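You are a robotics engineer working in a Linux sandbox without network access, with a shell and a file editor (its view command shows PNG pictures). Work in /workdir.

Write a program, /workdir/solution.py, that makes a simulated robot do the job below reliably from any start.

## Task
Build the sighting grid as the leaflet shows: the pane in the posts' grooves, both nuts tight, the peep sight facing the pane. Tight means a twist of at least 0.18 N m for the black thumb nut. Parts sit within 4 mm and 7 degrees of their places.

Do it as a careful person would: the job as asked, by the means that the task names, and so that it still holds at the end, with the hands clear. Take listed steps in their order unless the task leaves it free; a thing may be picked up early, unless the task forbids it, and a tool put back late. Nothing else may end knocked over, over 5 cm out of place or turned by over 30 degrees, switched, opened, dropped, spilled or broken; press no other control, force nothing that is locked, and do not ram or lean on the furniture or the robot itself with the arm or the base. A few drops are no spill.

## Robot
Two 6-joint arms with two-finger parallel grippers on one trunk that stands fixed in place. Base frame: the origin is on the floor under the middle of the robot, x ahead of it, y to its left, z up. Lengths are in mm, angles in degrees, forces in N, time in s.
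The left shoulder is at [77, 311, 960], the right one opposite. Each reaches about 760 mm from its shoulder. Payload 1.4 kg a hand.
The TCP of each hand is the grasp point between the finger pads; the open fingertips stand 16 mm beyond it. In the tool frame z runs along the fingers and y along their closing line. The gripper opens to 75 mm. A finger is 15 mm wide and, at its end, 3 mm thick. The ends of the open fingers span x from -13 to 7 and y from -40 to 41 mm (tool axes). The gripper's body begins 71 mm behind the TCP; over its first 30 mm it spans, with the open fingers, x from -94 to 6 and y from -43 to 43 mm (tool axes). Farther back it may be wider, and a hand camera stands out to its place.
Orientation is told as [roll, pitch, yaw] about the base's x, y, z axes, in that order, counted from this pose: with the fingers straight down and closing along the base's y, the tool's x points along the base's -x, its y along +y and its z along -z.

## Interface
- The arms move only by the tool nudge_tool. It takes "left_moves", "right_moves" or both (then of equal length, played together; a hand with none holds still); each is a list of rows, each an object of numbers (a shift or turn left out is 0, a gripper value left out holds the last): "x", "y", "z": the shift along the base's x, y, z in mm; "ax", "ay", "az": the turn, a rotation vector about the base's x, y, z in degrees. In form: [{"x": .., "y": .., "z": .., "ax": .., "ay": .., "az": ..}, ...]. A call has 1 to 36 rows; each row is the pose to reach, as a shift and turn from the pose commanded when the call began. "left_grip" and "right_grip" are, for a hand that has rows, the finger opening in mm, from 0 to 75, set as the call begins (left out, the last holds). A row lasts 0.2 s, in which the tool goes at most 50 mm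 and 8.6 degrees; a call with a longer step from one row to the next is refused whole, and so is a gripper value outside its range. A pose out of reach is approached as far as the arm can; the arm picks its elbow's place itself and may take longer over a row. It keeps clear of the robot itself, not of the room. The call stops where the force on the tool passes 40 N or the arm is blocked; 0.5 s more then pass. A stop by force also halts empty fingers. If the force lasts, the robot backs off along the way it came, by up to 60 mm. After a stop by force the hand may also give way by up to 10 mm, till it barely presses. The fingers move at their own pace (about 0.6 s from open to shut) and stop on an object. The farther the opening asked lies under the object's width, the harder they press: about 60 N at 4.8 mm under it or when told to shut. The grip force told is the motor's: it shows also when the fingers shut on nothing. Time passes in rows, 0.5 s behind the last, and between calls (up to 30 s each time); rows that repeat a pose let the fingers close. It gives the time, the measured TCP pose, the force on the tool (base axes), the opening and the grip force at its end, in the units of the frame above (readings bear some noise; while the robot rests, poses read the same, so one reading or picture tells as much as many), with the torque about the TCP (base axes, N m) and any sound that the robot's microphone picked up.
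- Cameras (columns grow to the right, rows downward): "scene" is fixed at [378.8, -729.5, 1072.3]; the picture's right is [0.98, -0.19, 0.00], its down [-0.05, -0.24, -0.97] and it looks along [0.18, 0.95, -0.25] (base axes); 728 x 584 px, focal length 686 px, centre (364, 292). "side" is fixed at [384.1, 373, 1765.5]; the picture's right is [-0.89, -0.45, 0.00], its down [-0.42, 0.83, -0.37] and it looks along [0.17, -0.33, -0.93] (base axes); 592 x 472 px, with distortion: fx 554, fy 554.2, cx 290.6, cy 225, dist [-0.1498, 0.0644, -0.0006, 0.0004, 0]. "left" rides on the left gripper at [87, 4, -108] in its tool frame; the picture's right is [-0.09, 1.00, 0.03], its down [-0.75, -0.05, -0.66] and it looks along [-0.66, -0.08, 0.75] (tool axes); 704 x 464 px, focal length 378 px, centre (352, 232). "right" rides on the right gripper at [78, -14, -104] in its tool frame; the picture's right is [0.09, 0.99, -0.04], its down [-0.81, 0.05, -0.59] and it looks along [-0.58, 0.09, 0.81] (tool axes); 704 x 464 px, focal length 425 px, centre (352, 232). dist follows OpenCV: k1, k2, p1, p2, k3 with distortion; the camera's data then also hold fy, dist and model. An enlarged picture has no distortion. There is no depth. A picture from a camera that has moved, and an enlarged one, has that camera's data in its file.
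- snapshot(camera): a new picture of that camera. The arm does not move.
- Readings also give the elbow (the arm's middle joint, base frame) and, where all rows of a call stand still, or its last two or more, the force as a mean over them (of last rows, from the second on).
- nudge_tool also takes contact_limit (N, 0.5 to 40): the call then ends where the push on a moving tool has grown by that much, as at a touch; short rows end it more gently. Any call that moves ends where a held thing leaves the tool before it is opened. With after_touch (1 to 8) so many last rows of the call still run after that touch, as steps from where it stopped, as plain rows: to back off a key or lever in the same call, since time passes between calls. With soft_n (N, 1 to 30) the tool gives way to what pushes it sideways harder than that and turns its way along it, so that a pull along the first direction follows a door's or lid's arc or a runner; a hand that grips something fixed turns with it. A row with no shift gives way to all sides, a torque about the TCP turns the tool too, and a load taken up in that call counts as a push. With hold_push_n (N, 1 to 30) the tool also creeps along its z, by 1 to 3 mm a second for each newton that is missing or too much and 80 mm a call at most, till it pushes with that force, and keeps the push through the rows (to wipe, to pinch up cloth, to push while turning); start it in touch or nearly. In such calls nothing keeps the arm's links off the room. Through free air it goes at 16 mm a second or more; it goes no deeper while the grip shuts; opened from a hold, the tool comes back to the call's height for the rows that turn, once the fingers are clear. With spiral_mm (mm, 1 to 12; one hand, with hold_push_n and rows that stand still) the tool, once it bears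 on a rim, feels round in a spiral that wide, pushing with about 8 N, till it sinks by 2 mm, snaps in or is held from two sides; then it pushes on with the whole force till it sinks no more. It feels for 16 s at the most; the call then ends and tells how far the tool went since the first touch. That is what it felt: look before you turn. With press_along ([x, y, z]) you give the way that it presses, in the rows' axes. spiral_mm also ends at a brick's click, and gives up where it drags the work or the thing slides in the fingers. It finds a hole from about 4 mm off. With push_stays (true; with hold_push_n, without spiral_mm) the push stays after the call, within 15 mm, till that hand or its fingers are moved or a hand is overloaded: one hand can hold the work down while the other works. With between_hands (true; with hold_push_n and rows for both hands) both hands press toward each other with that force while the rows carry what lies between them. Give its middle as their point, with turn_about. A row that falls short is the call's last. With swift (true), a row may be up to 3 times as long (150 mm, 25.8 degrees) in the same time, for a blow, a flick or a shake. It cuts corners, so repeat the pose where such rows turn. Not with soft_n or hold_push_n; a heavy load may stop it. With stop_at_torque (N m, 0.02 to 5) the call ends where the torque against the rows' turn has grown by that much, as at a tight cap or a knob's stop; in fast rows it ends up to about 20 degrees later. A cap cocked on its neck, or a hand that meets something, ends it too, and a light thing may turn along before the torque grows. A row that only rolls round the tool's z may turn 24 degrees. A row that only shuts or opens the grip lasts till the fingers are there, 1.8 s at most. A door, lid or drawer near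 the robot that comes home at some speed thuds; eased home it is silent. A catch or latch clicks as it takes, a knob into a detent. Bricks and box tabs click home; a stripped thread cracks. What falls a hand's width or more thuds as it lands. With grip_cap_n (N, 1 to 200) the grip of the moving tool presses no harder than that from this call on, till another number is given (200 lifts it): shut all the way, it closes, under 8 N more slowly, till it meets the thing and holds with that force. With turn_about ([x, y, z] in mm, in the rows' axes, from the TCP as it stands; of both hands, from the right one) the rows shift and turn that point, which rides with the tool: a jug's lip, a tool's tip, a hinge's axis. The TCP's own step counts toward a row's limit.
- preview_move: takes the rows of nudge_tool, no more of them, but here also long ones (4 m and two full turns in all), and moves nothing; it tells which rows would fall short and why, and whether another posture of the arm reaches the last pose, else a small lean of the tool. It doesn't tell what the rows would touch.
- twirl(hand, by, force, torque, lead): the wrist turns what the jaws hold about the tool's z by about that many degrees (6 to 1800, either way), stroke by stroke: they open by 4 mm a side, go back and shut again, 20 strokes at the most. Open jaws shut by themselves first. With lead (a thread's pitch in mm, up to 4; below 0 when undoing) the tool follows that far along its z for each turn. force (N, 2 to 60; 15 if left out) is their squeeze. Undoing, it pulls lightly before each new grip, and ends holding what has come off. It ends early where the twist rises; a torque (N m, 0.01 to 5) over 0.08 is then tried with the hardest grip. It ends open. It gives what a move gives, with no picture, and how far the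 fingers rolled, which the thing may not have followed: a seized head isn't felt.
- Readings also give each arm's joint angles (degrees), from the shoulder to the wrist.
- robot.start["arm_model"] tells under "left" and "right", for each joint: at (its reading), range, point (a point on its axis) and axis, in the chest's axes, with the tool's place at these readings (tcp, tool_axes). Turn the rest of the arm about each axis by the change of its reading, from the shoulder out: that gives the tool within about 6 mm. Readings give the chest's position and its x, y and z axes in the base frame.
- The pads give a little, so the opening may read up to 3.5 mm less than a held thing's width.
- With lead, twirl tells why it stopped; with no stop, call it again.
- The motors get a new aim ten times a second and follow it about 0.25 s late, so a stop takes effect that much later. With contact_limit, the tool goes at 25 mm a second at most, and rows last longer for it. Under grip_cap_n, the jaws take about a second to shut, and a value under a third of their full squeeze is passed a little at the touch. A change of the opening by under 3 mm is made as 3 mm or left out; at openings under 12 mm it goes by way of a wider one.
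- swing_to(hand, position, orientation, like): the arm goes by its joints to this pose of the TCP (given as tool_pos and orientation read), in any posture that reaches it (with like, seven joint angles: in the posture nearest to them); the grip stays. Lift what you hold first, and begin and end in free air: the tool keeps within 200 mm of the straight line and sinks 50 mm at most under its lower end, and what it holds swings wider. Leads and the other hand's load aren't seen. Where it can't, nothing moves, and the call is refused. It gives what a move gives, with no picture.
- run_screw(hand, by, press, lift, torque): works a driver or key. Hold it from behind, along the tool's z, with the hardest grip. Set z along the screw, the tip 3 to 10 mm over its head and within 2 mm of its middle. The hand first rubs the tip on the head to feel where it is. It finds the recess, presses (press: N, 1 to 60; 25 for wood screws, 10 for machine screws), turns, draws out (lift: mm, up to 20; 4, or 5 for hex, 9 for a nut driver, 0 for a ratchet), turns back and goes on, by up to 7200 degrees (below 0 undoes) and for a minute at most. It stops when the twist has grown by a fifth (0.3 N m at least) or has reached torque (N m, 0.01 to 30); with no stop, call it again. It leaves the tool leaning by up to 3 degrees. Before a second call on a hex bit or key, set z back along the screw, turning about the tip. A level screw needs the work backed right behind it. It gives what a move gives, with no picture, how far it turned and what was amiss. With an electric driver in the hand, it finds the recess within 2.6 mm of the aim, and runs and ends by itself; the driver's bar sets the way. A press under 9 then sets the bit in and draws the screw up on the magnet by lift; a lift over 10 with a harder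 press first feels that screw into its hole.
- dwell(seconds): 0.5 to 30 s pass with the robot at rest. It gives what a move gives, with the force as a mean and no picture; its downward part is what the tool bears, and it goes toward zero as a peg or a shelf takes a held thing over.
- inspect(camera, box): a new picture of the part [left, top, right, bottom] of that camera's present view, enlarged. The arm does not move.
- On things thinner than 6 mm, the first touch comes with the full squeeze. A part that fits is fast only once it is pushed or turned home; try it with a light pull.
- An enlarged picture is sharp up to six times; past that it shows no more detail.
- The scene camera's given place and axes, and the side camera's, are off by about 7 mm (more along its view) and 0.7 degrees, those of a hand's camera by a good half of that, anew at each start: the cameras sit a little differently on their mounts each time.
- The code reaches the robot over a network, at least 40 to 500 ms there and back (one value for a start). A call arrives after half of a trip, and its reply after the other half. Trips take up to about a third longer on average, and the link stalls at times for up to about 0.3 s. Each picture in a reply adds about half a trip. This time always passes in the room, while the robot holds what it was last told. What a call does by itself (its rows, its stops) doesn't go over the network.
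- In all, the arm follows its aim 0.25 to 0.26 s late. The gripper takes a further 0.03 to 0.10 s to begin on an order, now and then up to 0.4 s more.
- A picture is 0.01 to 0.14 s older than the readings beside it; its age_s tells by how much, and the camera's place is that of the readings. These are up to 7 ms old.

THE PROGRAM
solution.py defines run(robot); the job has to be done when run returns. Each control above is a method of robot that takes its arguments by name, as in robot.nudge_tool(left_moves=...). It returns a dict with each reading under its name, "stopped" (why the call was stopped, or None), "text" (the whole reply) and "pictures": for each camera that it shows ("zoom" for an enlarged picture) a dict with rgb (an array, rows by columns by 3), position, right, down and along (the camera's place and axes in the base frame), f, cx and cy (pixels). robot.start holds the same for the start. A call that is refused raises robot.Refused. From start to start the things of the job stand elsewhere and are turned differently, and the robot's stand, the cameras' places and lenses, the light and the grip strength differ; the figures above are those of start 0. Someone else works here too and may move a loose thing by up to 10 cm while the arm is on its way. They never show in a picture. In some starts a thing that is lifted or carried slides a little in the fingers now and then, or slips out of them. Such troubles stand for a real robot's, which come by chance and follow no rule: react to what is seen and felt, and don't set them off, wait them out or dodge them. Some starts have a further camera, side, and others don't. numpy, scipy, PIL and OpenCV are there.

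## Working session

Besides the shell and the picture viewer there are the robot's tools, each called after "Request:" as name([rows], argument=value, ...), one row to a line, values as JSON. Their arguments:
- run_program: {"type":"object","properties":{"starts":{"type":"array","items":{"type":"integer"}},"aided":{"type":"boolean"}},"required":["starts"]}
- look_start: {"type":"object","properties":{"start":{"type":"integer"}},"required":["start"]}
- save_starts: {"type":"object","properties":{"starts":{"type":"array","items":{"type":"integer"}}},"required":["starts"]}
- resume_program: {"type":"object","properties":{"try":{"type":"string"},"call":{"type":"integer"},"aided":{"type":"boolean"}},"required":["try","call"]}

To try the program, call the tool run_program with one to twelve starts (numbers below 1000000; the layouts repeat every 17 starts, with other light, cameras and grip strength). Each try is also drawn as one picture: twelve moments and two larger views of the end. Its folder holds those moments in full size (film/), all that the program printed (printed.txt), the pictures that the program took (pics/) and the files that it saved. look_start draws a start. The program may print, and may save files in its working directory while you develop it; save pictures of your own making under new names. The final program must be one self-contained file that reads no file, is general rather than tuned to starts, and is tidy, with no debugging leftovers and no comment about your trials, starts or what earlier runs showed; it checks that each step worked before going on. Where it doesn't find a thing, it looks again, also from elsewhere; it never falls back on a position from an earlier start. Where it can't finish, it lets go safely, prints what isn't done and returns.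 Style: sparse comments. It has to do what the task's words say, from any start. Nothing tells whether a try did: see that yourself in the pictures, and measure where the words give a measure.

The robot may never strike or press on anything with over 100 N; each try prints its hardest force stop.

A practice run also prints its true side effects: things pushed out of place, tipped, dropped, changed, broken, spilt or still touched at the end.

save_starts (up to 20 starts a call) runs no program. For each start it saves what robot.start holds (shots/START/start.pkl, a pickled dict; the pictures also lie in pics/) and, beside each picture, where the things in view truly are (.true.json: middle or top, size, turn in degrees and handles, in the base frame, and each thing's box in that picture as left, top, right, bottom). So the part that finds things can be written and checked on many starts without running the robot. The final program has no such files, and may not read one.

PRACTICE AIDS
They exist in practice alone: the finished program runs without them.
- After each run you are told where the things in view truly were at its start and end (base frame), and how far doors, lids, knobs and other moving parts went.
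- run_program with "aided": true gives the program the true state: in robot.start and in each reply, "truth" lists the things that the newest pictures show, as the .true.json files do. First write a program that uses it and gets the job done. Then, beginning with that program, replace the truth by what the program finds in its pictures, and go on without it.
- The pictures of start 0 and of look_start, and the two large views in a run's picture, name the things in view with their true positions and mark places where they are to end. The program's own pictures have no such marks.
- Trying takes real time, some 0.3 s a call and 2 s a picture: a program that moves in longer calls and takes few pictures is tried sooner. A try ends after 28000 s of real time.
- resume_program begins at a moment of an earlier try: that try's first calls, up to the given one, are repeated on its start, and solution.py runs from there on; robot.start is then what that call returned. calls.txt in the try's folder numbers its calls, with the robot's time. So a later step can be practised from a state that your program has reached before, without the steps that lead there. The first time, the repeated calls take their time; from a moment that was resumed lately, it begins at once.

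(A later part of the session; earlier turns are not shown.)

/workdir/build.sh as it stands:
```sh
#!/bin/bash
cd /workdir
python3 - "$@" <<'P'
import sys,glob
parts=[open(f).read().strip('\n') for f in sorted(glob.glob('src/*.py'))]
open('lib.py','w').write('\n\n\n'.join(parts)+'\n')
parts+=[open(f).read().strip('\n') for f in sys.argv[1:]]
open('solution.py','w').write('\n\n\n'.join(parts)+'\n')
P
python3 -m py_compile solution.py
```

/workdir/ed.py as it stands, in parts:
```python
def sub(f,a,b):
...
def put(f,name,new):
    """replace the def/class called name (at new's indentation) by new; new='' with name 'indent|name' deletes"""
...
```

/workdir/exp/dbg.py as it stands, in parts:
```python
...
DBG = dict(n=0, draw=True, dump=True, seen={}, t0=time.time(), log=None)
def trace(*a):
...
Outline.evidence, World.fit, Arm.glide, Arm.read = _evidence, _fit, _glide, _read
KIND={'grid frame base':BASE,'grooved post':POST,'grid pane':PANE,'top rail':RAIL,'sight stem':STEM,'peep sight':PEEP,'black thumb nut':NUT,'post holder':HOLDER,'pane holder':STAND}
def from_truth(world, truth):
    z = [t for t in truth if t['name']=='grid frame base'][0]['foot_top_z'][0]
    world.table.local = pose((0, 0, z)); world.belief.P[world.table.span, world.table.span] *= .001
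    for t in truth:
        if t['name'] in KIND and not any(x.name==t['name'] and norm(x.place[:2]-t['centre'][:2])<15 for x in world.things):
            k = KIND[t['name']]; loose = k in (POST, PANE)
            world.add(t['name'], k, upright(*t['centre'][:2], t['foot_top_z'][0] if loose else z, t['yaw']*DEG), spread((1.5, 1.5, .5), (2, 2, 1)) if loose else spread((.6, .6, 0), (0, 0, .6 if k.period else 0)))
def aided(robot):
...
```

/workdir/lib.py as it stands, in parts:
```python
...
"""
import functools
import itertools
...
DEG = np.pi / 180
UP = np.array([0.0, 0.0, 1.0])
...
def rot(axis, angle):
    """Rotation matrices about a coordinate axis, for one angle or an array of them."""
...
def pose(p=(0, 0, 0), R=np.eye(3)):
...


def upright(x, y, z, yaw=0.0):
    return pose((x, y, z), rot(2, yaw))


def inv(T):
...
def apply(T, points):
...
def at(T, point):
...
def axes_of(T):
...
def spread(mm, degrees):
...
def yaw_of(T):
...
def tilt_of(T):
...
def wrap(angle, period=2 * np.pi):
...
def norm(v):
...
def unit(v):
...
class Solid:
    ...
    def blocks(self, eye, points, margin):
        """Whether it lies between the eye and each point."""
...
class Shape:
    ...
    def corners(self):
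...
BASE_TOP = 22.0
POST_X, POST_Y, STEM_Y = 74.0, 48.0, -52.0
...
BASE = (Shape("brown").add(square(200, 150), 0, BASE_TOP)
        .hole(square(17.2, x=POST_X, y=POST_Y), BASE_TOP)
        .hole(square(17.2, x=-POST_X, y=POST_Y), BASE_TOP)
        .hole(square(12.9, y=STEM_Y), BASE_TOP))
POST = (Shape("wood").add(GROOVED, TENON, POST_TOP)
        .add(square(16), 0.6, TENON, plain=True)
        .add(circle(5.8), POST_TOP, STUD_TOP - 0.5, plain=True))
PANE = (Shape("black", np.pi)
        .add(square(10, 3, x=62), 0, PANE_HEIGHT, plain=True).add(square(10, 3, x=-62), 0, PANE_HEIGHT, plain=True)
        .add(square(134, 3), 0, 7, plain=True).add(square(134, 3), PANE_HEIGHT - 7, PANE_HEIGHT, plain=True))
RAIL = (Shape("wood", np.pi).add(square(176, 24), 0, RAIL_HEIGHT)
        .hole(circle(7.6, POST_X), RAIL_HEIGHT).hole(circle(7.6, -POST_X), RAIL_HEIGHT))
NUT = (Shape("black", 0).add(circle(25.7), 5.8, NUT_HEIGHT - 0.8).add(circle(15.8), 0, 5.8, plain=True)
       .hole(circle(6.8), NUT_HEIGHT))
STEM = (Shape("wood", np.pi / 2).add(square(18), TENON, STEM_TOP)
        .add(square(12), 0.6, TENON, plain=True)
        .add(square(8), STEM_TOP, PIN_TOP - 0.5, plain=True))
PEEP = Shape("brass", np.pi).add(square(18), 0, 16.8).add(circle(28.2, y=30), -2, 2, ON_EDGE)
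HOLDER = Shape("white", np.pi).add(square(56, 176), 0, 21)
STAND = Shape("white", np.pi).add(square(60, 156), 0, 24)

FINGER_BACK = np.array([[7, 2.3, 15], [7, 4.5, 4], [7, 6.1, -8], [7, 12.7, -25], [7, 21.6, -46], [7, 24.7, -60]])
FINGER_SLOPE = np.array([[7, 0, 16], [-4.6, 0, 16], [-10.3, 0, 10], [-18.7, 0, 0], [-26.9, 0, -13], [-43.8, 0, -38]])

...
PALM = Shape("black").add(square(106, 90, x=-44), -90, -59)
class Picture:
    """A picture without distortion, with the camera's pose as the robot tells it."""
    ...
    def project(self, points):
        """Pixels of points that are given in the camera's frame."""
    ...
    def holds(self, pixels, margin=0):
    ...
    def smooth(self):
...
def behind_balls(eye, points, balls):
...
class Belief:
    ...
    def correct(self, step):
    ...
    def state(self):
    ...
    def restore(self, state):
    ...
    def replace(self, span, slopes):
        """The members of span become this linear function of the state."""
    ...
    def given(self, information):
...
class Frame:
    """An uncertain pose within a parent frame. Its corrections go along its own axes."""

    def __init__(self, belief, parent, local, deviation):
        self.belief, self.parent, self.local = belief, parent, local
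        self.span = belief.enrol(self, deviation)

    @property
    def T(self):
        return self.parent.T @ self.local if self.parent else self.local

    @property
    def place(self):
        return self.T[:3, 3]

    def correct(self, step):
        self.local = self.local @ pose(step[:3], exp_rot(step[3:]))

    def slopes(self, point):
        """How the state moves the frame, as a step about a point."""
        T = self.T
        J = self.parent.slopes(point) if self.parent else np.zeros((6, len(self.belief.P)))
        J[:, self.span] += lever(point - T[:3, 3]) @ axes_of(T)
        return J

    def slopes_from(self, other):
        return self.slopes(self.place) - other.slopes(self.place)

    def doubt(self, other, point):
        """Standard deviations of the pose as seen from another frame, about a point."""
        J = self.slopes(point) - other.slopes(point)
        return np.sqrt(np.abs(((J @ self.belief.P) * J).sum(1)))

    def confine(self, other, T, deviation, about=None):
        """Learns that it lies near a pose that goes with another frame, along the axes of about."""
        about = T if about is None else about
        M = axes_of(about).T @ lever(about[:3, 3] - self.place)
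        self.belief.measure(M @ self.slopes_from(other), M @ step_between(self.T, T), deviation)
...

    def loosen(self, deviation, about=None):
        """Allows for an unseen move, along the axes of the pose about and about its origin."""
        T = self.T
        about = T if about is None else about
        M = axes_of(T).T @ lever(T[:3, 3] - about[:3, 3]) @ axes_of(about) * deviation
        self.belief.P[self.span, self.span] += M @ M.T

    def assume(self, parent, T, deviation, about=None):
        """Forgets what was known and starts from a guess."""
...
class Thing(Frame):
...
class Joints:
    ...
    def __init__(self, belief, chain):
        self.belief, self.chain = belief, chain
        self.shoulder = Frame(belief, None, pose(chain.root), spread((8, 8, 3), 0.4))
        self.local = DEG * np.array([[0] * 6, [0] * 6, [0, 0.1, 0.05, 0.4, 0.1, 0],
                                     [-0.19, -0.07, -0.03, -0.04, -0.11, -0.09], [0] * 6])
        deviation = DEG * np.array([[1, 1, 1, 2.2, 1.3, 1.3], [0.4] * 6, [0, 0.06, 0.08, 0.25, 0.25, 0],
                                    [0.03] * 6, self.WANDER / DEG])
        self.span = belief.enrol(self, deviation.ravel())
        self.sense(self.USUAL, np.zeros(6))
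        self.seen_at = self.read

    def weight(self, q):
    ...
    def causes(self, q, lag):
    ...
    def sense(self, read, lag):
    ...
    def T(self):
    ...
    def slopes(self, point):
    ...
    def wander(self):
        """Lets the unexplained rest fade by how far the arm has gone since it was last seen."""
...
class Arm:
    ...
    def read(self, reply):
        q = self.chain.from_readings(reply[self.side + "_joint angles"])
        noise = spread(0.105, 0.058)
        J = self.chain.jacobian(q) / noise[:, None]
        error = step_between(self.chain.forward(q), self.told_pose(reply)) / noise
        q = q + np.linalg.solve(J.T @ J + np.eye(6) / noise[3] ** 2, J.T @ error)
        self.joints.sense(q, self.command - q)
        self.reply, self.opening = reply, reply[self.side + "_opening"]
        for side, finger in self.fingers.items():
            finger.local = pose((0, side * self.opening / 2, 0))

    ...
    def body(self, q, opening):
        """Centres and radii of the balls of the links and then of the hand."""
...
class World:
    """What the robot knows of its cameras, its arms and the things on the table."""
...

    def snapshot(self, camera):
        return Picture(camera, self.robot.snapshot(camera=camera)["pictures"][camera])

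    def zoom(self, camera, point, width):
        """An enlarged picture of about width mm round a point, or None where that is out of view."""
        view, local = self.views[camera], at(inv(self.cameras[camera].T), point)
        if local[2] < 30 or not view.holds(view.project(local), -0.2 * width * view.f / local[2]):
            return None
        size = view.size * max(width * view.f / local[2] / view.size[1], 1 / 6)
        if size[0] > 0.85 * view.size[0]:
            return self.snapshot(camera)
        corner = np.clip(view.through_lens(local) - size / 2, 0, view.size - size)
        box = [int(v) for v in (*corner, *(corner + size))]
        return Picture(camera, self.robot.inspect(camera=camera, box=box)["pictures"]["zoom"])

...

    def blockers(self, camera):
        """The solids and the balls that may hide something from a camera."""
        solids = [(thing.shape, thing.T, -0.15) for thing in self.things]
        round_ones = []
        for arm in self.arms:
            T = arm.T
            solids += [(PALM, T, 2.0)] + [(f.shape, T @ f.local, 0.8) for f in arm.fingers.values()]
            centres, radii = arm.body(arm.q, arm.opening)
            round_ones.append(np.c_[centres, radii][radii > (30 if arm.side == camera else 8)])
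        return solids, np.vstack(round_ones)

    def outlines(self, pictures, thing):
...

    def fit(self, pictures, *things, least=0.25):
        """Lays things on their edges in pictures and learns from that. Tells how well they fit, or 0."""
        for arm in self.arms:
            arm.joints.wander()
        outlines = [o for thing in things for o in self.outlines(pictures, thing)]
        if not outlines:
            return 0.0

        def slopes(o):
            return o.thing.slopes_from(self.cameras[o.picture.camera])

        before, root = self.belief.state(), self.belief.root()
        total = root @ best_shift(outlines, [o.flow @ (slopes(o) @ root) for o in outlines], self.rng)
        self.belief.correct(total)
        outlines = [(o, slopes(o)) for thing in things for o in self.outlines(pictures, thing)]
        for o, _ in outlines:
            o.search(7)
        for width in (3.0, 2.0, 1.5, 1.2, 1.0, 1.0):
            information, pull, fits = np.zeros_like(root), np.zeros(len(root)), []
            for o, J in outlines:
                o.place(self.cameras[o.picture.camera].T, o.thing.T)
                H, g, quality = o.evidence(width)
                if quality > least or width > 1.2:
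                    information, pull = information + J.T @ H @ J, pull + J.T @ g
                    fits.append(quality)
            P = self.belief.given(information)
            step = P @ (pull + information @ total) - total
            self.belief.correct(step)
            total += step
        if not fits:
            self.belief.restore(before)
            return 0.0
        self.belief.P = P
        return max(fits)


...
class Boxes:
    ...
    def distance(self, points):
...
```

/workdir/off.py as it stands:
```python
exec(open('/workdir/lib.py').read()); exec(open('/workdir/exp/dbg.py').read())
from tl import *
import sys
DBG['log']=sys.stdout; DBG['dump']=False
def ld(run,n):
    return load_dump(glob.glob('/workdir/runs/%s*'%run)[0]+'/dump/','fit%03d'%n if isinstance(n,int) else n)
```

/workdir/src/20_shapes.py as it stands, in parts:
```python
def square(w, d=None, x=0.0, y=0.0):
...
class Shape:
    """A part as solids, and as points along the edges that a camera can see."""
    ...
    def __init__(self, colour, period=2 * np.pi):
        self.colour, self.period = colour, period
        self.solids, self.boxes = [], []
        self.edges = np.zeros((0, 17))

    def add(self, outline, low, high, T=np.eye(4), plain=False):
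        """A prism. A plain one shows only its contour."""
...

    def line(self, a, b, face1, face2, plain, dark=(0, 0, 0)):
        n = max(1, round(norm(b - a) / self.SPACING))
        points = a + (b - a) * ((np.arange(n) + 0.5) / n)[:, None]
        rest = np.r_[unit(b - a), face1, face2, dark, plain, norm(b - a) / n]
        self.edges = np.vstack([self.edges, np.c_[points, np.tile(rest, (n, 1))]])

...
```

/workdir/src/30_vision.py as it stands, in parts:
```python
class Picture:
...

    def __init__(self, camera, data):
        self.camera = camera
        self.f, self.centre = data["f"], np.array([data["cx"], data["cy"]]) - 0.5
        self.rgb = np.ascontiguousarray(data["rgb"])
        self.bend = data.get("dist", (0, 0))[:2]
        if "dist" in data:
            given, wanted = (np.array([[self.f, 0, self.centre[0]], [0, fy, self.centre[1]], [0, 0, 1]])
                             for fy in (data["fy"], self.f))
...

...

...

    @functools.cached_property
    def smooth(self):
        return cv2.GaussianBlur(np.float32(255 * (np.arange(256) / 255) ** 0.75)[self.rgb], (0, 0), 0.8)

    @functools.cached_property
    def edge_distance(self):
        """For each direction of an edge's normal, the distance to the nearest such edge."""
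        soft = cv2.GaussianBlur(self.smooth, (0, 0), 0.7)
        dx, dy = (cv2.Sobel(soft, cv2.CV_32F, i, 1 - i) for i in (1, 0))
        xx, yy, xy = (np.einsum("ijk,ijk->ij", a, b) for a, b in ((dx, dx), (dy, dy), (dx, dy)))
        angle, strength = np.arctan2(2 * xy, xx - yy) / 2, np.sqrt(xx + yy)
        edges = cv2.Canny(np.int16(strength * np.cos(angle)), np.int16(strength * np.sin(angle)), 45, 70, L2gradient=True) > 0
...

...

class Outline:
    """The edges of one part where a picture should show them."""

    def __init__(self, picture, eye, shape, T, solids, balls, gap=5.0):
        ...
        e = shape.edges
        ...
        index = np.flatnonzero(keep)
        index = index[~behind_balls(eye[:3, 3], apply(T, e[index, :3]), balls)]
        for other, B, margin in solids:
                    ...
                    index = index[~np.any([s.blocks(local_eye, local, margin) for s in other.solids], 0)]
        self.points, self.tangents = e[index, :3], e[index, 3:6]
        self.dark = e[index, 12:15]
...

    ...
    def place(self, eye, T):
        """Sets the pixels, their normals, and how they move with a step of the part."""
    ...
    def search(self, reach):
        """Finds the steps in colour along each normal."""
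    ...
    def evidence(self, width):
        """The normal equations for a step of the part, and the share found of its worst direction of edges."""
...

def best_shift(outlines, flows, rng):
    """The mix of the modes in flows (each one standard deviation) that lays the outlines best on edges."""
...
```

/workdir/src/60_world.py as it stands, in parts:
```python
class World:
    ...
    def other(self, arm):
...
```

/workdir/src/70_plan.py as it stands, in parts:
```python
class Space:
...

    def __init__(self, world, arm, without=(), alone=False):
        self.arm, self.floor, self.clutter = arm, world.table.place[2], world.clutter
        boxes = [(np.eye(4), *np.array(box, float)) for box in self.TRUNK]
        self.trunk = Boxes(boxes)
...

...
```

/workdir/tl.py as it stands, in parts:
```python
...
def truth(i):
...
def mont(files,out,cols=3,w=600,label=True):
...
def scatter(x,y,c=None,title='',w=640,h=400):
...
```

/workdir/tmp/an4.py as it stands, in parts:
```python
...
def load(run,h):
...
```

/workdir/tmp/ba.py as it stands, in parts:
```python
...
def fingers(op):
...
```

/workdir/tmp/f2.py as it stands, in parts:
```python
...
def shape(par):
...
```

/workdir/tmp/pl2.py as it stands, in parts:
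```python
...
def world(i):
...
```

```bash
cd /workdir && cat >> off.py <<'E'
class R: pass
def survey(i):
    s,out=pickle.load(open(glob.glob(f'/workdir/runs/*_start{i}/survey.pkl')[0],'rb'))
    r=R(); r.start=s; tr=s['truth']+sum((o[3] for o in out),[])
    return r,out,list({(t['name'],tuple(np.round(np.array(t['centre'])/8))):t for t in tr}.values())
def stance(w,o):
    for a,(reply,cmd) in zip(w.arms,o[2]): a.command=cmd; a.read(dict(reply,text=''))
    return Picture(o[0],o[1])
E
cat > tmp/col.py <<'E'
from off import *
DBG['log']=open('/dev/null','w'); DBG['draw']=False
rows=[]
for i in range(17):
    r,out,tr=survey(i); w=World(r); from_truth(w,tr); w.robot=None
    for o in out:
        p=stance(w,o); w.fit([p],*w.things); eye=w.cameras[p.camera].T
        L=np.log(cv2.GaussianBlur(np.float32(p.rgb),(0,0),1)+6)
        green=(L[...,1]-(L[...,0]+L[...,2])/2>.1)&(L[...,1]>L[...,0]+.05); ref=np.median(L[green],0)
        for o_ in DBG['seen'].values():
            t=o_.thing
            if o_.quality<.4 or t.shape is PANE: continue
            pts=t.shape.sketch; mid=t.shape.solids[0].corners.mean(0); pts=t.shape.solids[0].corners; pts=mid+(np.random.dirichlet(np.ones(len(pts))*.3,12)@pts-mid)*.7
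            P=apply(t.T,pts); px=p.project(apply(inv(eye),P)); ok=p.holds(px)
            so,ba=w.blockers(p.camera); ok&=~behind_balls(eye[:3,3],P,ba)
            for s,B,m in so:
                if s is not t.shape:
                    for x in s.solids: ok&=~x.blocks(at(inv(B),eye[:3,3]),apply(inv(B),P),3)
            for u,v in px[ok].round().astype(int): rows.append((i,list(KIND.values()).index(t.shape),*L[v,u],*ref))
        for x in L[green][::3000]: rows.append((i,9,*x,*ref))
np.save('tmp/col.npy',rows)
E
time python3 - < tmp/col.py && python3 - <<'E'
from tl import *
D=np.load('tmp/col.npy'); np.random.shuffle(D); k=D[:,1].astype(int); cls=np.array([0,5,3,5,5,4,3,2,2,1])[k]
ims=[]
for L in (D[:,2:5],D[:,2:5]-D[:,5:8]):
    F=np.c_[L[:,0]-L[:,1],L[:,1]-L[:,2],L[:,1]]
    ims+=[scatter(F[:6000,0],F[:6000,1],cls,'r-g,g-b'),scatter(F[:6000,0],F[:6000,2],cls,'r-g,l')]
    for j,n in enumerate('base post pane rail stem peep nut holder stand green'.split()):
        if (k==j).any(): print(n,(k==j).sum(),np.percentile(F[k==j],[4,50,96],axis=0).T.round(2).tolist())
mont(ims,'tmp/a.png',2,640)
E
```

```text
base 2055 [[0.17, 0.3, 0.44], [0.14, 0.29, 0.57], [4.13, 4.65, 4.94]]
post 3445 [[0.06, 0.19, 0.35], [0.17, 0.34, 0.55], [4.13, 4.86, 5.33]]
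rail 1941 [[0.0, 0.14, 0.24], [0.12, 0.24, 0.37], [4.73, 5.26, 5.49]]
stem 1392 [[0.08, 0.2, 0.33], [0.18, 0.34, 0.63], [4.01, 4.87, 5.41]]
peep 1511 [[-0.06, 0.12, 0.28], [0.32, 0.72, 1.08], [4.04, 4.73, 5.31]]
nut 3513 [[-0.12, 0.01, 0.13], [-0.21, -0.07, 0.04], [2.85, 4.06, 4.59]]
holder 945 [[-0.05, 0.03, 0.11], [-0.05, 0.03, 0.11], [4.47, 5.17, 5.49]]
stand 1287 [[-0.06, 0.05, 0.29], [-0.06, 0.02, 0.11], [4.39, 5.11, 5.46]]
green 6267 [[-0.38, -0.2, -0.09], [0.02, 0.11, 0.21], [4.16, 4.82, 5.18]]
base 2055 [[0.38, 0.48, 0.73], [0.02, 0.19, 0.44], [-0.53, -0.21, 0.16]]
post 3445 [[0.29, 0.37, 0.59], [0.09, 0.24, 0.46], [-0.71, 0.02, 0.72]]
rail 1941 [[0.19, 0.33, 0.54], [0.04, 0.13, 0.26], [0.09, 0.4, 0.78]]
stem 1392 [[0.3, 0.41, 0.59], [0.08, 0.24, 0.56], [-0.47, 0.03, 0.81]]
peep 1511 [[0.16, 0.32, 0.57], [0.18, 0.62, 0.99], [-0.67, -0.07, 0.49]]
nut 3513 [[0.15, 0.2, 0.36], [-0.28, -0.18, -0.11], [-1.86, -0.75, -0.21]]
holder 945 [[0.17, 0.22, 0.36], [-0.14, -0.08, -0.0], [-0.24, 0.35, 0.87]]
stand 1287 [[0.17, 0.23, 0.49], [-0.14, -0.09, -0.01], [-0.35, 0.32, 0.66]]
green 6267 [[-0.04, -0.0, 0.11], [-0.03, 0.0, 0.09], [-0.45, -0.0, 0.22]]
real	0m44.646s
user	1m25.352s
sys	0m0.415s
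```

View /workdir/tmp/a.png

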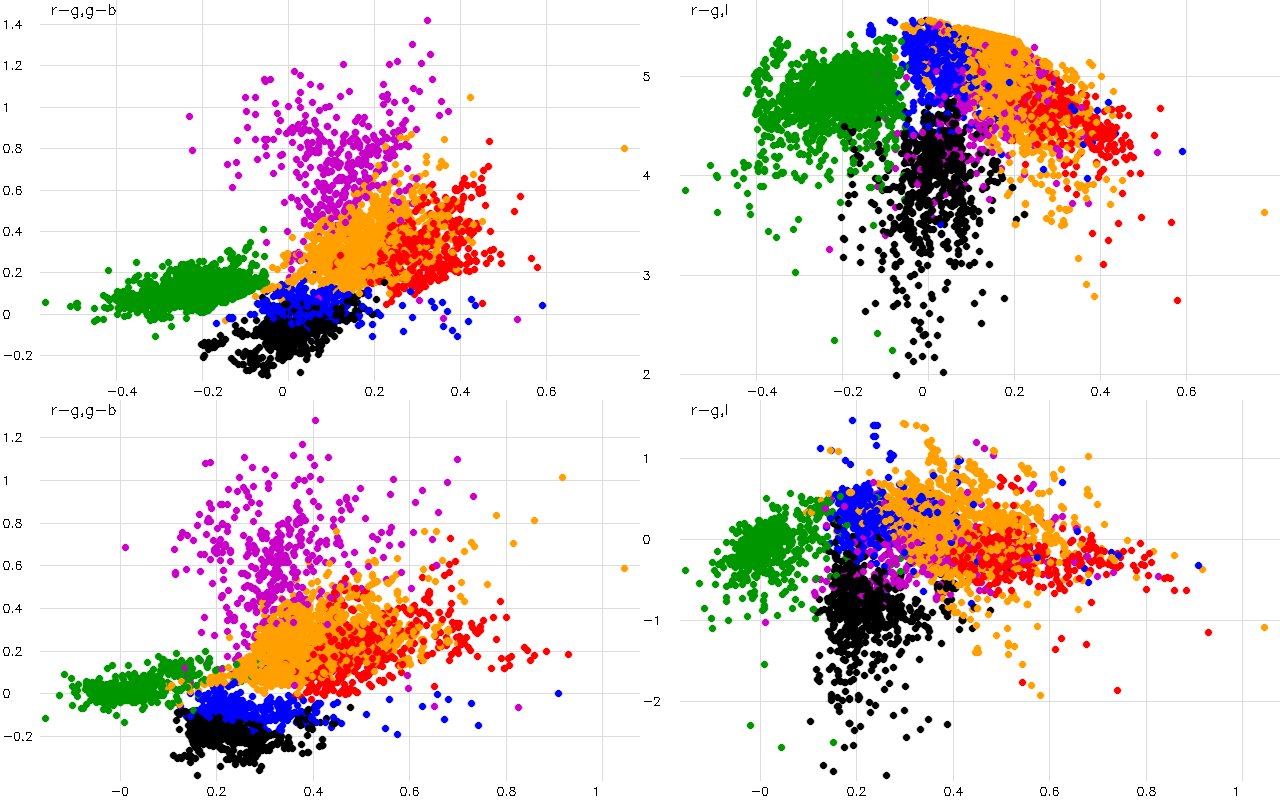

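```bash
cd /workdir && python3 - <<'E'
from tl import *
import os
H={'grooved post':83,'grid pane':58,'top rail':7.5,'sight stem':26.5,'peep sight':22,'black thumb nut':8}
for i in sorted(map(int,os.listdir('shots'))):
    tr=truth(i); b=[t for t in tr if t['name']=='grid frame base'][0]; z=b['foot_top_z'][0]
    if i%17==0: print(i,b['centre'],end='; ')
    for t in tr:
        if t['name'] in H and abs(t['centre'][2]-z-H[t['name']])>2: print('\n',i,i%17,t)
E
```

```text
0 [639.0, 56.0, 750.0]; 
 15 15 {'name': 'sight stem', 'centre': [581.0, 333.0, 748.0], 'size': [18.0, 18.0, 53.0], 'yaw': 39.0, 'tilt': 90, 'foot_top_z': [739.0, 757.0]}
17 [639.0, 56.0, 750.0]; 
 32 15 {'name': 'sight stem', 'centre': [581.0, 333.0, 758.0], 'size': [18.0, 18.0, 53.0], 'yaw': 39.0, 'tilt': 90, 'foot_top_z': [749.0, 767.0], 'box': [352, 278, 372, 293]}
34 [644.0, -64.0, 759.0]; 
 49 15 {'name': 'sight stem', 'centre': [581.0, 333.0, 752.0], 'size': [18.0, 18.0, 53.0], 'yaw': 39.0, 'tilt': 90, 'foot_top_z': [743.0, 761.0], 'box': [319, 279, 343, 309]}
51 [539.0, 59.0, 749.0]; 68 [639.0, 56.0, 758.0]; 85 [539.0, 59.0, 744.0]; 102 [639.0, 56.0, 757.0]; 170000 [639.0, 56.0, 755.0]; 
 170015 15 {'name': 'sight stem', 'centre': [581.0, 333.0, 743.0], 'size': [18.0, 18.0, 53.0], 'yaw': 39.0, 'tilt': 90, 'foot_top_z': [734.0, 752.0], 'box': [371, 273, 397, 305]}
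170017 [539.0, 59.0, 747.0]; 170034 [539.0, 59.0, 744.0]; 170051 [639.0, 56.0, 754.0]; 
```

```bash
cd /workdir && cp -r src tmp/src_ctx3 && python3 - <<'E'
from ed import *
sub('10','import functools','import contextlib\nimport functools')
sub('10','''    return pose((x, y, z), rot(2, yaw))''','''    return pose(np.stack(np.broadcast_arrays(x, y, z), -1), rot(2, yaw))''')
sub('20','''        self.solids, self.boxes = [], []
''','''        self.solids, self.boxes, self.rests = [], [], []
''')
sub('20','''    def line(self''','''    def resting(self, period, about_x=0, about_y=0):
        """A way to lie on the table, which looks the same again after a turn by period."""
        R = rot(0, about_x * DEG) @ rot(1, about_y * DEG)
        self.rests.append((pose((*-(R @ self.middle)[:2], -(self.corners @ R[2]).min()), R), period))
        return self

    def line(self''')
open('src/20_shapes.py','a').write('''
    @functools.cached_property
    def core(self):
        """A few points well inside the part."""
        points = np.random.default_rng(0).uniform(self.corners.min(0), self.corners.max(0), (2000, 3))
        depth = np.max([-(points @ s.planes[:, :3].T + s.planes[:, 3]).max(1) for s in self.solids], 0)
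        points, chosen = points[depth > max(1, 0.15 * depth.max())], [0]
        while len(chosen) < 32:
            chosen.append(cdist(points, points[chosen]).min(1).argmax())
        return points[chosen] + 0.08 * (self.middle - points[chosen])
''')
sub('25','''
FINGER_BACK =''','''TRUNK = (Shape("black").add(square(245, 880, x=42.5), 795, 880).add(square(110, 100, x=-5), 880, 1700)
         .add(square(110, 100, 65, 300), 880, 1000).add(square(110, 100, 65, -300), 880, 1000))

BASE.resting(np.pi)
HOLDER.resting(np.pi)
STAND.resting(np.pi)
POST.resting(2 * np.pi, about_y=90)
RAIL.resting(np.pi).resting(np.pi, 90)
NUT.resting(0).resting(0, 180).resting(2 * np.pi, 90)
STEM.resting(np.pi / 2).resting(2 * np.pi, 90)
PEEP.resting(np.pi).resting(2 * np.pi, 97).resting(2 * np.pi, about_y=80.5)

FINGER_BACK =''')
sub('30','''    @functools.cached_property
    def edge_distance''','''    def rays(self, step):
        """Directions in the camera's frame for every step-th pixel."""
        pixels = np.stack(np.meshgrid(*(np.arange(0, n, step) for n in self.size)), -1) + (step - 1) / 2
        return np.dstack([(pixels - self.centre) / self.f, np.ones(pixels.shape[:2])])

    def colour(self, name):
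        """How much each pixel has a colour, judged against the green of the table."""
        r, g, b = cv2.split(np.log(cv2.GaussianBlur(np.float32(self.rgb), (0, 0), 1) + 6))
        table = (2 * g > r + b + 0.2) & (g > r + 0.05)
        red, yellow, light = (x - (np.median(x[table]) if table.any() else 0) for x in (r - g, g - b, g))
        margins = {"green": (0.1 - red, 0.25 - yellow, yellow + 0.1, (light + 1.3) / 4),
                   "white": (red - 0.11, 0.02 - yellow, yellow + 0.2, (light + 0.45) / 4),
                   "black": (red - 0.08, -0.07 - yellow, (-0.12 - light) / 4),
                   "wood": (red - 0.15, yellow - 0.02, red + 0.15 - yellow),
                   "brown": (red - 0.33, yellow + 0.03, red + 0.05 - yellow, (0.25 - light) / 4),
                   "brass": (red - 0.05, yellow - 0.2, yellow - 0.85 * red)}[name]
        return np.clip(0.5 + np.min(margins, 0) / 0.08, 0, 1)

    @functools.cached_property
    def edge_distance''')
sub('30','''class Outline:''','''def hidden(eye, points, solids, balls):
    """Whether any of the solids (shape, pose, margin) or balls lies between the eye and each point."""
    covered, rays = behind_balls(eye, points, balls), unit(points - eye)
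    for shape, T, margin in solids:
        middle = at(T, shape.middle) - eye
        near = np.flatnonzero(~covered & (middle @ middle - (rays @ middle) ** 2 < (shape.radius + 2 * abs(margin)) ** 2))
        if len(near):
            local_eye, local = at(inv(T), eye), apply(inv(T), points[near])
            covered[near] = np.any([solid.blocks(local_eye, local, margin) for solid in shape.solids], 0)
    return covered


class Outline:''')
s=open('src/30_vision.py').read(); a=s.index('        index = index[~behind_balls'); b=s.index('        self.points, self.tangents')
open('src/30_vision.py','w').write(s[:a]+'        index = index[~hidden(eye[:3, 3], apply(T, e[index, :3]), solids, balls)]\n'+s[b:])
sub('30','''    def __init__(self, camera, data):
        self.camera = camera
''','''    def __init__(self, camera, data, stances=()):
        self.camera, self.stances = camera, stances
''')
sub('50','''        self.joints.sense(q, self.command - q)
        self.reply, self.opening = reply, reply[self.side + "_opening"]
        for side''','''        self.reply = reply
        self.stance = q, self.joints.causes(q, self.command - q), reply[self.side + "_opening"]

    @property
    def stance(self):
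        return self.joints.read, self.joints.present, self.opening

    @stance.setter
    def stance(self, stance):
        self.joints.read, self.joints.present, self.opening = stance
        for side''')
sub('40','''        self.sense(self.USUAL, np.zeros(6))
        self.seen_at = self.read
''','''        self.read = self.seen_at = self.USUAL
        self.present = self.causes(self.read, np.zeros(6))
''')
put('40','sense','')
sub('60','''    def snapshot(self, camera):
        return Picture(camera, self.robot.snapshot(camera=camera)["pictures"][camera])
''','''    @property
    def stances(self):
        return [arm.stance for arm in self.arms]

    @contextlib.contextmanager
    def recalled(self, picture):
        """The frame of a picture's camera, with the arms as they stood for it."""
        now = self.stances
        for arm, stance in zip(self.arms, picture.stances):
            arm.stance = stance
        try:
            yield self.cameras[picture.camera]
        finally:
            for arm, stance in zip(self.arms, now):
                arm.stance = stance

    def eye(self, picture):
        with self.recalled(picture) as camera:
            return camera.T

    def snapshot(self, camera):
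        return Picture(camera, self.robot.snapshot(camera=camera)["pictures"][camera], self.stances)
''')
sub('60','''["pictures"]["zoom"])''','''["pictures"]["zoom"], self.stances)''')
put('60','blockers','''
    def blockers(self, camera):
        """The solids and the balls of the robot that may hide something from a camera."""
        solids, round_ones = [(TRUNK, np.eye(4), -4.0)], []
        for arm in self.arms:
            T = arm.T
            solids += [(PALM, T, 2.0)] + [(f.shape, T @ f.local, 0.8) for f in arm.fingers.values()]
            centres, radii = arm.body(arm.q, arm.opening)
            round_ones.append(np.c_[centres, radii][radii > (30 if arm.side == camera else 8)])
        return solids, np.vstack(round_ones)
''')
put('60','outlines','''
    def outlines(self, pictures, things):
        found = []
        for picture in pictures:
            with self.recalled(picture) as camera:
                solids, round_ones = self.blockers(picture.camera)
                solids += [(thing.shape, thing.T, -0.15) for thing in self.things]
                for thing in things:
                    in_front = (solids, round_ones) if thing in self.things else ([], round_ones[:0])
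                    outline = Outline(picture, camera.T, thing.shape, thing.T, *in_front)
                    outline.thing, outline.slopes = thing, thing.slopes_from(camera)
                    found.append(outline)
        return [outline for outline in found if len(outline) >= 10]
''')
put('60','fit','''
    def fit(self, pictures, *things, least=0.25):
        """Lays things on their edges in pictures and learns from that. Tells how well they fit, or 0."""
        for arm in self.arms:
            arm.joints.wander()
        outlines = self.outlines(pictures, things)
        if not outlines:
            return 0.0
        before, root = self.belief.state(), self.belief.root()
        total = root @ best_shift(outlines, [o.flow @ (o.slopes @ root) for o in outlines], self.rng)
        self.belief.correct(total)
        outlines = self.outlines(pictures, things)
        for o in outlines:
            o.search(7)
        for width in (3.0, 2.0, 1.5, 1.2, 1.0, 1.0):
            information, pull, fits = np.zeros_like(root), np.zeros(len(root)), []
            eyes = {picture: self.eye(picture) for picture in pictures}
            for o in outlines:
                o.place(eyes[o.picture], o.thing.T)
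                H, g, quality = o.evidence(width)
                if quality > least or width > 1.2:
                    information, pull = information + o.slopes.T @ H @ o.slopes, pull + o.slopes.T @ g
                    fits.append(quality)
            P = self.belief.given(information)
            step = P @ (pull + information @ total) - total
            self.belief.correct(step)
            total += step
        if not fits:
            self.belief.restore(before)
            return 0.0
        self.belief.P = P
        return max(fits)
''')
s=open('src/70_plan.py').read(); a=s.index('    TRUNK = '); b=s.index('    def __init__')
open('src/70_plan.py','w').write((s[:a]+s[b:]).replace('[(np.eye(4), *np.array(box, float)) for box in self.TRUNK]','[(np.eye(4), *box) for box in TRUNK.boxes]'))
E
cat > src/65_search.py <<'E'
AREA = np.array([[150, -620], [870, 620]])


class View:
    """The colours of a picture, to be looked up for points in the room."""

    STEP = 3

    def __init__(self, world, picture):
        self.world, self.picture, self.maps = world, picture, {}
        with world.recalled(picture):
            self.open = 1 - cv2.dilate(self.cover(*world.blockers(picture.camera)), np.ones((7, 7)))

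    def cover(self, solids, round_ones=np.zeros((0, 4))):
        eye, rays = self.world.eye(self.picture), self.picture.rays(self.STEP)
        covered = hidden(eye[:3, 3], apply(eye, 3000 * rays.reshape(-1, 3)), solids, round_ones)
        width, height = self.picture.size
        return np.float32(covered).reshape(rays.shape[:2]).repeat(self.STEP, 0).repeat(self.STEP, 1)[:height, :width]

    def sample(self, image, points):
        """The image at the points, and 0 for those out of view."""
        local = apply(np.float32(inv(self.world.eye(self.picture))), np.float32(points).reshape(-1, 3))
        scale = np.float32(self.picture.f) / np.maximum(local[:, 2], 1e-3)
        u, v = (np.clip(local[:, k] * scale + np.float32(self.picture.centre[k] + 1.5), 0, image.shape[1 - k] + 1).astype(int)
                for k in (0, 1))
        image = cv2.copyMakeBorder(image, 1, 1, 1, 1, cv2.BORDER_CONSTANT)
        return image[v, u].reshape(points.shape[:-1] + image.shape[2:])

    def shows(self, colour, points):
        """For each point, how much it shows a colour and whether it is seen at all."""
        if colour not in self.maps:
            self.maps[colour] = np.dstack([self.picture.colour(colour) * self.open, self.open])
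        return self.sample(self.maps[colour], points)


def share(views, colour, points):
    """For each set of points, the share of those seen that have a colour."""
    total = sum(view.shows(colour, points) for view in views).mean(-2)
    return total[..., 0] / (total[..., 1] + 0.15 * np.sqrt(len(views)))


def guesses(views, shape, floor, area=AREA):
    """The poses on the table at which the colours suit a shape best, as (score, pose), best first."""
    step = np.clip(np.sort(np.ptp(shape.corners, axis=0))[1] / 5, 4, 14)
    grid = np.mgrid[area[0, 0]:area[1, 0]:step, area[0, 1]:area[1, 1]:step, floor:floor + 0.5].reshape(3, -1).T
    found = []
    for rest, period in shape.rests:
        size = np.ptp(apply(rest, shape.corners), axis=0)
        corners = square(*size[:2] + 8 + 0.7 * min(size[2], 30))
        around = np.c_[np.linspace(corners, np.roll(corners, 1, 0), 7)[1:].reshape(-1, 2), np.full(24, size[2] / 2)]
        likely = share(views, shape.colour, grid[:, None] + size / 2 * UP)
        spots = grid[np.argsort(-likely)[:min(2500, (likely > 0.35).sum())]]
        if not len(spots):
            continue
        turns = upright(0, 0, 0, np.arange(0, period + 1e-6, min(1.3 * step / norm(size[:2] / 2), 20 * DEG)))
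        scores = np.zeros((len(spots), len(turns)))
        for score, turn in zip(scores.T, turns):
            inside = share(views, shape.colour, spots[:, None] + apply(turn @ rest, shape.core))
            good = inside > 0.35
            score[good] = inside[good] - share(views, shape.colour, spots[good, None] + apply(turn, around))
        for _ in range(8):
            spot, turn = np.unravel_index(scores.argmax(), scores.shape)
            if scores[spot, turn] > 0.2:
                found.append((scores[spot, turn], pose(spots[spot]) @ turns[turn] @ rest))
            scores[norm(spots - spots[spot]) < max(22, 0.4 * shape.radius)] = 0
    return sorted(found, key=lambda guess: -guess[0])
E
./build.sh; cat > tmp/d1.py <<'E'
from off import *
DBG['log']=open('/dev/null','w'); DBG['draw']=False
for i in range(17):
    r,out,tr=survey(i); w=World(r); w.robot=None; t0=time.time()
    for a in w.arms: w.fit([a.view],*a.fingers.values())
    views=[]
    for o in out:
        p=stance(w,o); p.stances=w.stances; views.append(View(w,p))
    t1=time.time(); b=[t for t in tr if t['name']=='grid frame base'][0]; line=''
    for v in views:
        g=guesses([v],BASE,740)
        good=[s for s,T in g if norm(T[:2,3]-b['centre'][:2])<60 and abs(wrap(yaw_of(T)-b['yaw']*DEG,np.pi))<.25]
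        bad=[s for s,T in g if s not in good]
        line+=' %2d/%2d'%(100*max(good+[0]),100*max(bad+[0]))
    print('%2d'%i,line,round(t1-t0,1),round(time.time()-t1,1))
E
python3 - < tmp/d1.py
```

```text
 0  61/53 76/44  0/82  0/84 81/68  0/40 83/45 75/58  0/55 85/52 84/48 80/50 72/52  0/51 1.0 0.5
 1  68/50 86/48 83/47 84/50 78/61 79/49 56/62  0/ 0 79/51 79/56 84/49 86/49 60/48  0/48 0.9 0.4
 2  53/58 75/39  0/64 67/58 84/50 69/56  0/55  0/67 84/51 78/49 76/48 67/47  0/53  0/62 0.9 0.4
 3  60/46 86/47  0/44  0/ 0  0/ 0  0/ 0  0/ 0  0/ 0 86/47 83/52 81/59 84/48 63/55  0/38 1.0 0.3
 4   0/59 86/50 80/51 71/56 76/49 78/53  0/57  0/ 0 86/61 84/47 83/51  0/59 70/54 79/58 0.9 0.5
 5  81/50 86/52 81/54 84/44 83/54 83/53  0/61  0/66 79/51 86/50 85/53 75/48 72/54  0/51 0.9 0.5
 6  39/57 86/63  0/78  0/77  0/79 82/69 70/58  0/52 68/58 68/54 81/52 82/51 71/55  0/68 0.9 0.6
 7   0/59 83/53 79/63 81/51 81/55 79/46  0/51 56/47 85/48 77/44 55/56 85/53  0/41  0/54 1.0 0.4
 8   0/55 86/56 77/71 84/59 83/56  0/59 55/71  0/75 84/46 86/50 32/60 74/50  0/39  0/67 0.9 0.5
 9   0/53 71/50 74/50 75/52 75/47 49/64  0/46  0/ 0 60/59 34/62 63/57 74/47 68/59 76/46 0.9 0.4
10   0/54 86/45 86/50 86/47 80/63 86/51 67/49  0/71 83/46 86/44 85/41 84/46 55/42  0/60 0.9 0.5
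11  54/56 84/50 84/49 84/48 84/52 75/46  0/56  0/ 0 86/52 82/52 78/46 75/59 80/53 80/54 1.0 0.4
12  37/44 86/47 67/64  0/66  0/63 61/51  0/44  0/38 77/54 78/47 74/45 80/44  0/46 52/65 0.9 0.4
13  38/63 84/53 83/51 84/45 83/47 83/50 71/52  0/50 63/53 50/67 76/60 67/55 77/65  0/46 0.9 0.4
14   0/ 0 86/47 69/54 86/49 65/62 76/47 54/46  0/36 70/54 86/56 84/48 69/53  0/70  0/67 0.8 0.4
15  51/48 52/48 83/48 84/51 85/48 77/59 85/56 80/70 83/50 84/50  0/67 81/45 40/50  0/37 0.9 0.4
16   0/ 0 86/46  0/55 70/47 43/38 39/52  0/ 0  0/ 0 83/53 75/60 85/52 78/56 63/52 59/50 0.8 0.3
```

```bash
cd /workdir && python3 - <<'E'
from ed import *
sub('65','''            score[good] = inside[good] - share(views, shape.colour, spots[good, None] + apply(turn, around))
''','''            same, table = (share(views, colour, spots[good, None] + apply(turn, around)) for colour in (shape.colour, "green"))
            score[good] = (inside[good] - 0.7 * same) * (0.5 + 0.7 * table)
''')
sub('20','''self.solids, self.boxes, self.rests = [], [], []''','''self.solids, self.boxes, self.rests, self.marks = [], [], [], []''')
sub('20','''    def resting(self''','''    def mark(self, point, normal, aside):
        """A dark spot on a face, which is lighter to both sides of it. It tells which way round the part is."""
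        self.marks.append(np.array([point, normal, aside], float))
        return self

    def resting(self''')
sub('25','''BASE.resting(np.pi)
''','''for spot in ((POST_X, POST_Y), (-POST_X, POST_Y), (0, STEM_Y)):
    BASE.mark((*spot, BASE_TOP), UP, (16, 0, 0))
for level in range(40, 125, 12):
    POST.mark((12, 0, level), (1, 0, 0), (0, 7, 0))

BASE.resting(np.pi)
''')
put('60','add','''
    def put(self, thing, T, deviation, parent=None):
        """Takes a thing to be near a pose."""
        thing.assume(parent or self.table, T, deviation, pose(at(T, thing.shape.middle * (1, 1, 0))))
        if thing not in self.things:
            self.things.append(thing)
''')
open('src/60_world.py','a').write('''
    def agreement(self, pictures, thing):
        """The share of a thing's edges that the pictures show where they are believed to be."""
        outlines = self.outlines(pictures, [thing])
        for o in outlines:
            o.search(5)
        return sum(len(o) * o.evidence(1.2)[2] for o in outlines) / (sum(len(o) for o in outlines) + 15)

    def darkness(self, pictures, shape, T):
        """How clearly the pictures show the marks of a part with this pose."""
        total = 0.0
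        for picture in pictures:
            M = inv(self.eye(picture)) @ T
            for point, normal, aside in shape.marks:
                points = apply(M, point + np.outer((-1, 1, -0.15, 0, 0.15), aside))
                pixels = picture.project(points).round().astype(int)
                if unit(points[3]) @ M[:3, :3] @ normal < -0.2 and picture.holds(pixels).all():
                    light = np.log(picture.smooth[pixels[:, 1], pixels[:, 0]].mean(1) + 10)
                    total += np.clip(light[:2].min() - light[2:].min() - 0.06, -0.06, 0.4)
        return total

    def turn_right(self, pictures, thing, ways):
        """Of so many turns that give the same outline, takes the one that its marks show."""
        turns = upright(0, 0, 0, np.arange(ways) * 2 * np.pi / ways)
        scores = [self.darkness(pictures, thing.shape, thing.T @ turn) for turn in turns]
        trace("marks", thing.name, np.array(scores))
        thing.relabel(turns[np.argmax(scores)])
''')
sub('40','''    def loosen(self''','''    def relabel(self, turn):
        """Turns the frame about its origin by a known amount."""
        self.belief.replace(self.span, axes_of(turn).T @ np.eye(len(self.belief.P))[self.span])
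        self.local = self.local @ turn

    def loosen(self''')
sub('exp/dbg.py','''world.add(t['name'], k, ''','''world.put(Thing(t['name'], k, world.table), ''')
open('src/65_search.py','a').write('''

class Finder:
    """Finds things in a set of pictures."""

    def __init__(self, world, pictures):
        self.world, self.pictures = world, pictures
        self.views = [View(world, picture) for picture in pictures]

    def first(self, thing):
        """Finds a large thing picture by picture, while the cameras' poses are still rough."""
        world = self.world
        seen = [(score, T, view.picture) for view in self.views
                for score, T in guesses([view], thing.shape, world.table.place[2])[:2]]

        def near(T):
            return [g for g in seen if norm(g[1][:3, 3] - T[:3, 3]) < 60 and abs(wrap(yaw_of(g[1]) - yaw_of(T), np.pi)) < 0.25]

        group = max((near(T) for _, T, _ in seen), key=lambda group: sum(g[0] ** 3 for g in group), default=[])
        if len(group) < 2:
            return False
        group.sort(key=lambda g: -g[0])
        world.put(thing, group[0][1], spread((100, 100, 0), (0, 0, 30)))
        for T, picture in [(inv(world.eye(picture)) @ T, picture) for score, T, picture in group if score > 0.8 * group[0][0]]:
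            before = world.belief.state()
            with world.recalled(picture) as camera:
                T = camera.T @ T
                T = T @ upright(0, 0, 0, np.pi * (T[:3, 0] @ thing.T[:3, 0] < 0))
                thing.confine(camera, T, spread(12, (20, 20, 6)))
            if world.fit([picture], thing) < 0.35:
                world.belief.restore(before)
        world.turn_right(self.pictures, thing, 2)
        return world.fit(self.pictures, thing) > 0.35

    def trial(self, thing, T, deviation, parent=None):
        self.world.put(thing, T, deviation, parent)
        self.world.fit(self.pictures, thing)
        return self.world.agreement(self.pictures, thing)

    def find(self, thing, area=AREA):
        """Looks for a thing that lies on the table."""
        world, shape = self.world, thing.shape
        world.things = [other for other in world.things if other is not thing]
        taken = Boxes([(other.T, *box) for other in world.things for box in other.shape.boxes])
        likely = [g for g in guesses(self.views, shape, world.table.place[2], area) if taken.distance(at(g[1], shape.middle)) > 4]
        before, best = world.belief.state(), (0.12, None)
        for score, T in likely[:7]:
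            if score > 0.6 * likely[0][0]:
                turn = 0 if shape is NUT and abs(T[2, 2]) > 0.9 else min(500 / shape.radius, 20)
                fit = self.trial(thing, T, spread((5, 5, 0), (0, 0, turn)))
                trace("guess", thing.name, thing.middle.round(), int(tilt_of(T) / DEG), round(score, 2), round(fit, 2))
                best = max(best, (fit * np.sqrt(score), world.belief.state()), key=lambda option: option[0])
                world.belief.restore(before)
                world.things.remove(thing)
        if best[1]:
            world.belief.restore(best[1])
            world.things.append(thing)
        return thing in world.things
''')
E
./build.sh; cat > tmp/d2.py <<'E'
from off import *
DBG['draw']=False
def one(i,side=True):
    DBG['log']=open(f'tmp/d2_{i}.txt','w')
    r,out,tr=survey(i); w=World(r); w.robot=None; t0=time.time()
    for a in w.arms: w.fit([a.view],*a.fingers.values())
    pics=[]
    for o in out:
        p=stance(w,o); p.stances=w.stances
        if side or p.camera!='side': pics.append(p)
    names=['grid frame base','post holder','pane holder','top rail','black thumb nut','black thumb nut','sight stem','peep sight']
    T=[Thing(n,KIND[n],w.table) for n in names]
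    F=Finder(w,pics); F.first(T[0])
    for t in T[1:]: F.find(t)
    line=''
    for t in T:
        c=[x for x in tr if x['name']==t.name]
        if t not in w.things: line+=' %s NONE'%t.name[-4:]; continue
        x=min(c,key=lambda x:norm(t.middle-x['centre']))
        line+=' | %s %.0f %.0f%s'%(t.name[:4],norm(t.middle-x['centre']),wrap(yaw_of(t.T)-x['yaw']*DEG,t.shape.period or 1e-9)/DEG,'T' if tilt_of(t.T)>.3 else '')
    print(i,line,round(time.time()-t0),flush=True)
for i in SET: one(i,False)
E
export OMP_NUM_THREADS=1 OPENBLAS_NUM_THREADS=1; (echo "SET=range(0,17,2)"; cat tmp/d2.py) | python3 - & (echo "SET=range(1,17,2)"; cat tmp/d2.py) | python3 - ; wait
```

```text
1  | grid 11 0 | post 338 -13 | pane 256 -76 | top  10 0 | blac 8 -0 | blac 7 -0 | sigh 12 4 | peep 11 -1 23
0  | grid 1 0 | post 2 -0 | pane 1 -0 | top  2 0 | blac 1 0 | blac 2 0 stem NONE | peep 1 -0 23
3  | grid 11 -0 | post 10 -1 | pane 11 -0 | top  12 -0 | blac 12 -0 | blac 12 0 | sigh 986 -24T | peep 11 -2 23
2  | grid 12 -1 | post 15 -1 | pane 11 -1 | top  12 -1 | blac 13 -0 | blac 14 0 | sigh 9 -3 | peep 10 -2 23
4  | grid 2 0 | post 2 -0 | pane 1 0 | top  1 0 | blac 1 -0 | blac 1 0 | sigh 1 -2 | peep 3 1 21
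5  | grid 2 -0 | post 379 -34 | pane 356 25 | top  1 -0 | blac 1 0 | blac 2 -0 | sigh 2 12 | peep 2 -1 22
6  | grid 6 -1 | post 433 19 | pane 618 81 | top  7 -0 | blac 7 0 | blac 9 -0 | sigh 7 1 | peep 3 -15 22
7  | grid 3 -0 | post 367 -10 | pane 33 -0 | top  2 0 | blac 3 0 | blac 6 0T | sigh 2 -2 | peep 3 1 22
8  | grid 5 -0 | post 4 -0 | pane 7 -0 | top  6 0 | blac 5 -0 | blac 6 -0 | sigh 6 -5 | peep 6 -0 21
9  | grid 26 -91 | post 409 -14 lder NONE | top  683 -66  nut NONE  nut NONE stem NONE ight NONE 23
10  | grid 6 -0 | post 6 -1 | pane 6 -1 | top  6 -1 | blac 5 -0 | blac 6 0 | sigh 6 0 | peep 8 -0 22
11  | grid 2 -1 | post 2 -1 | pane 2 -0 | top  3 -0 | blac 2 -0 | blac 2 -0 | sigh 3 0 | peep 2 -0 24
12  | grid 20 1 | post 19 1 | pane 19 0 | top  21 1 | blac 16 -0 | blac 18 -0 | sigh 19 1 | peep 20 0 20
13  | grid 4 -0 | post 2 0 | pane 5 -1 | top  4 -0 | blac 4 -0 | blac 2 -0 | sigh 3 1 | peep 2 -1 21
14  | grid 3 -1 | post 2 -1 | pane 3 -1 | top  2 -1 | blac 3 -0 | blac 3 -0 | sigh 4 -0 | peep 4 87 20
15  | grid 11 -1 | post 9 -1 | pane 12 -1 | top  8 -1 | blac 10 -0 | blac 9 0 | sigh 12 -20T | peep 7 -2 21
16  | grid 9 0 | post 9 0 | pane 10 -0 | top  8 0 | blac 10 0 | blac 9 -0 | sigh 9 6 | peep 9 0 22
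```

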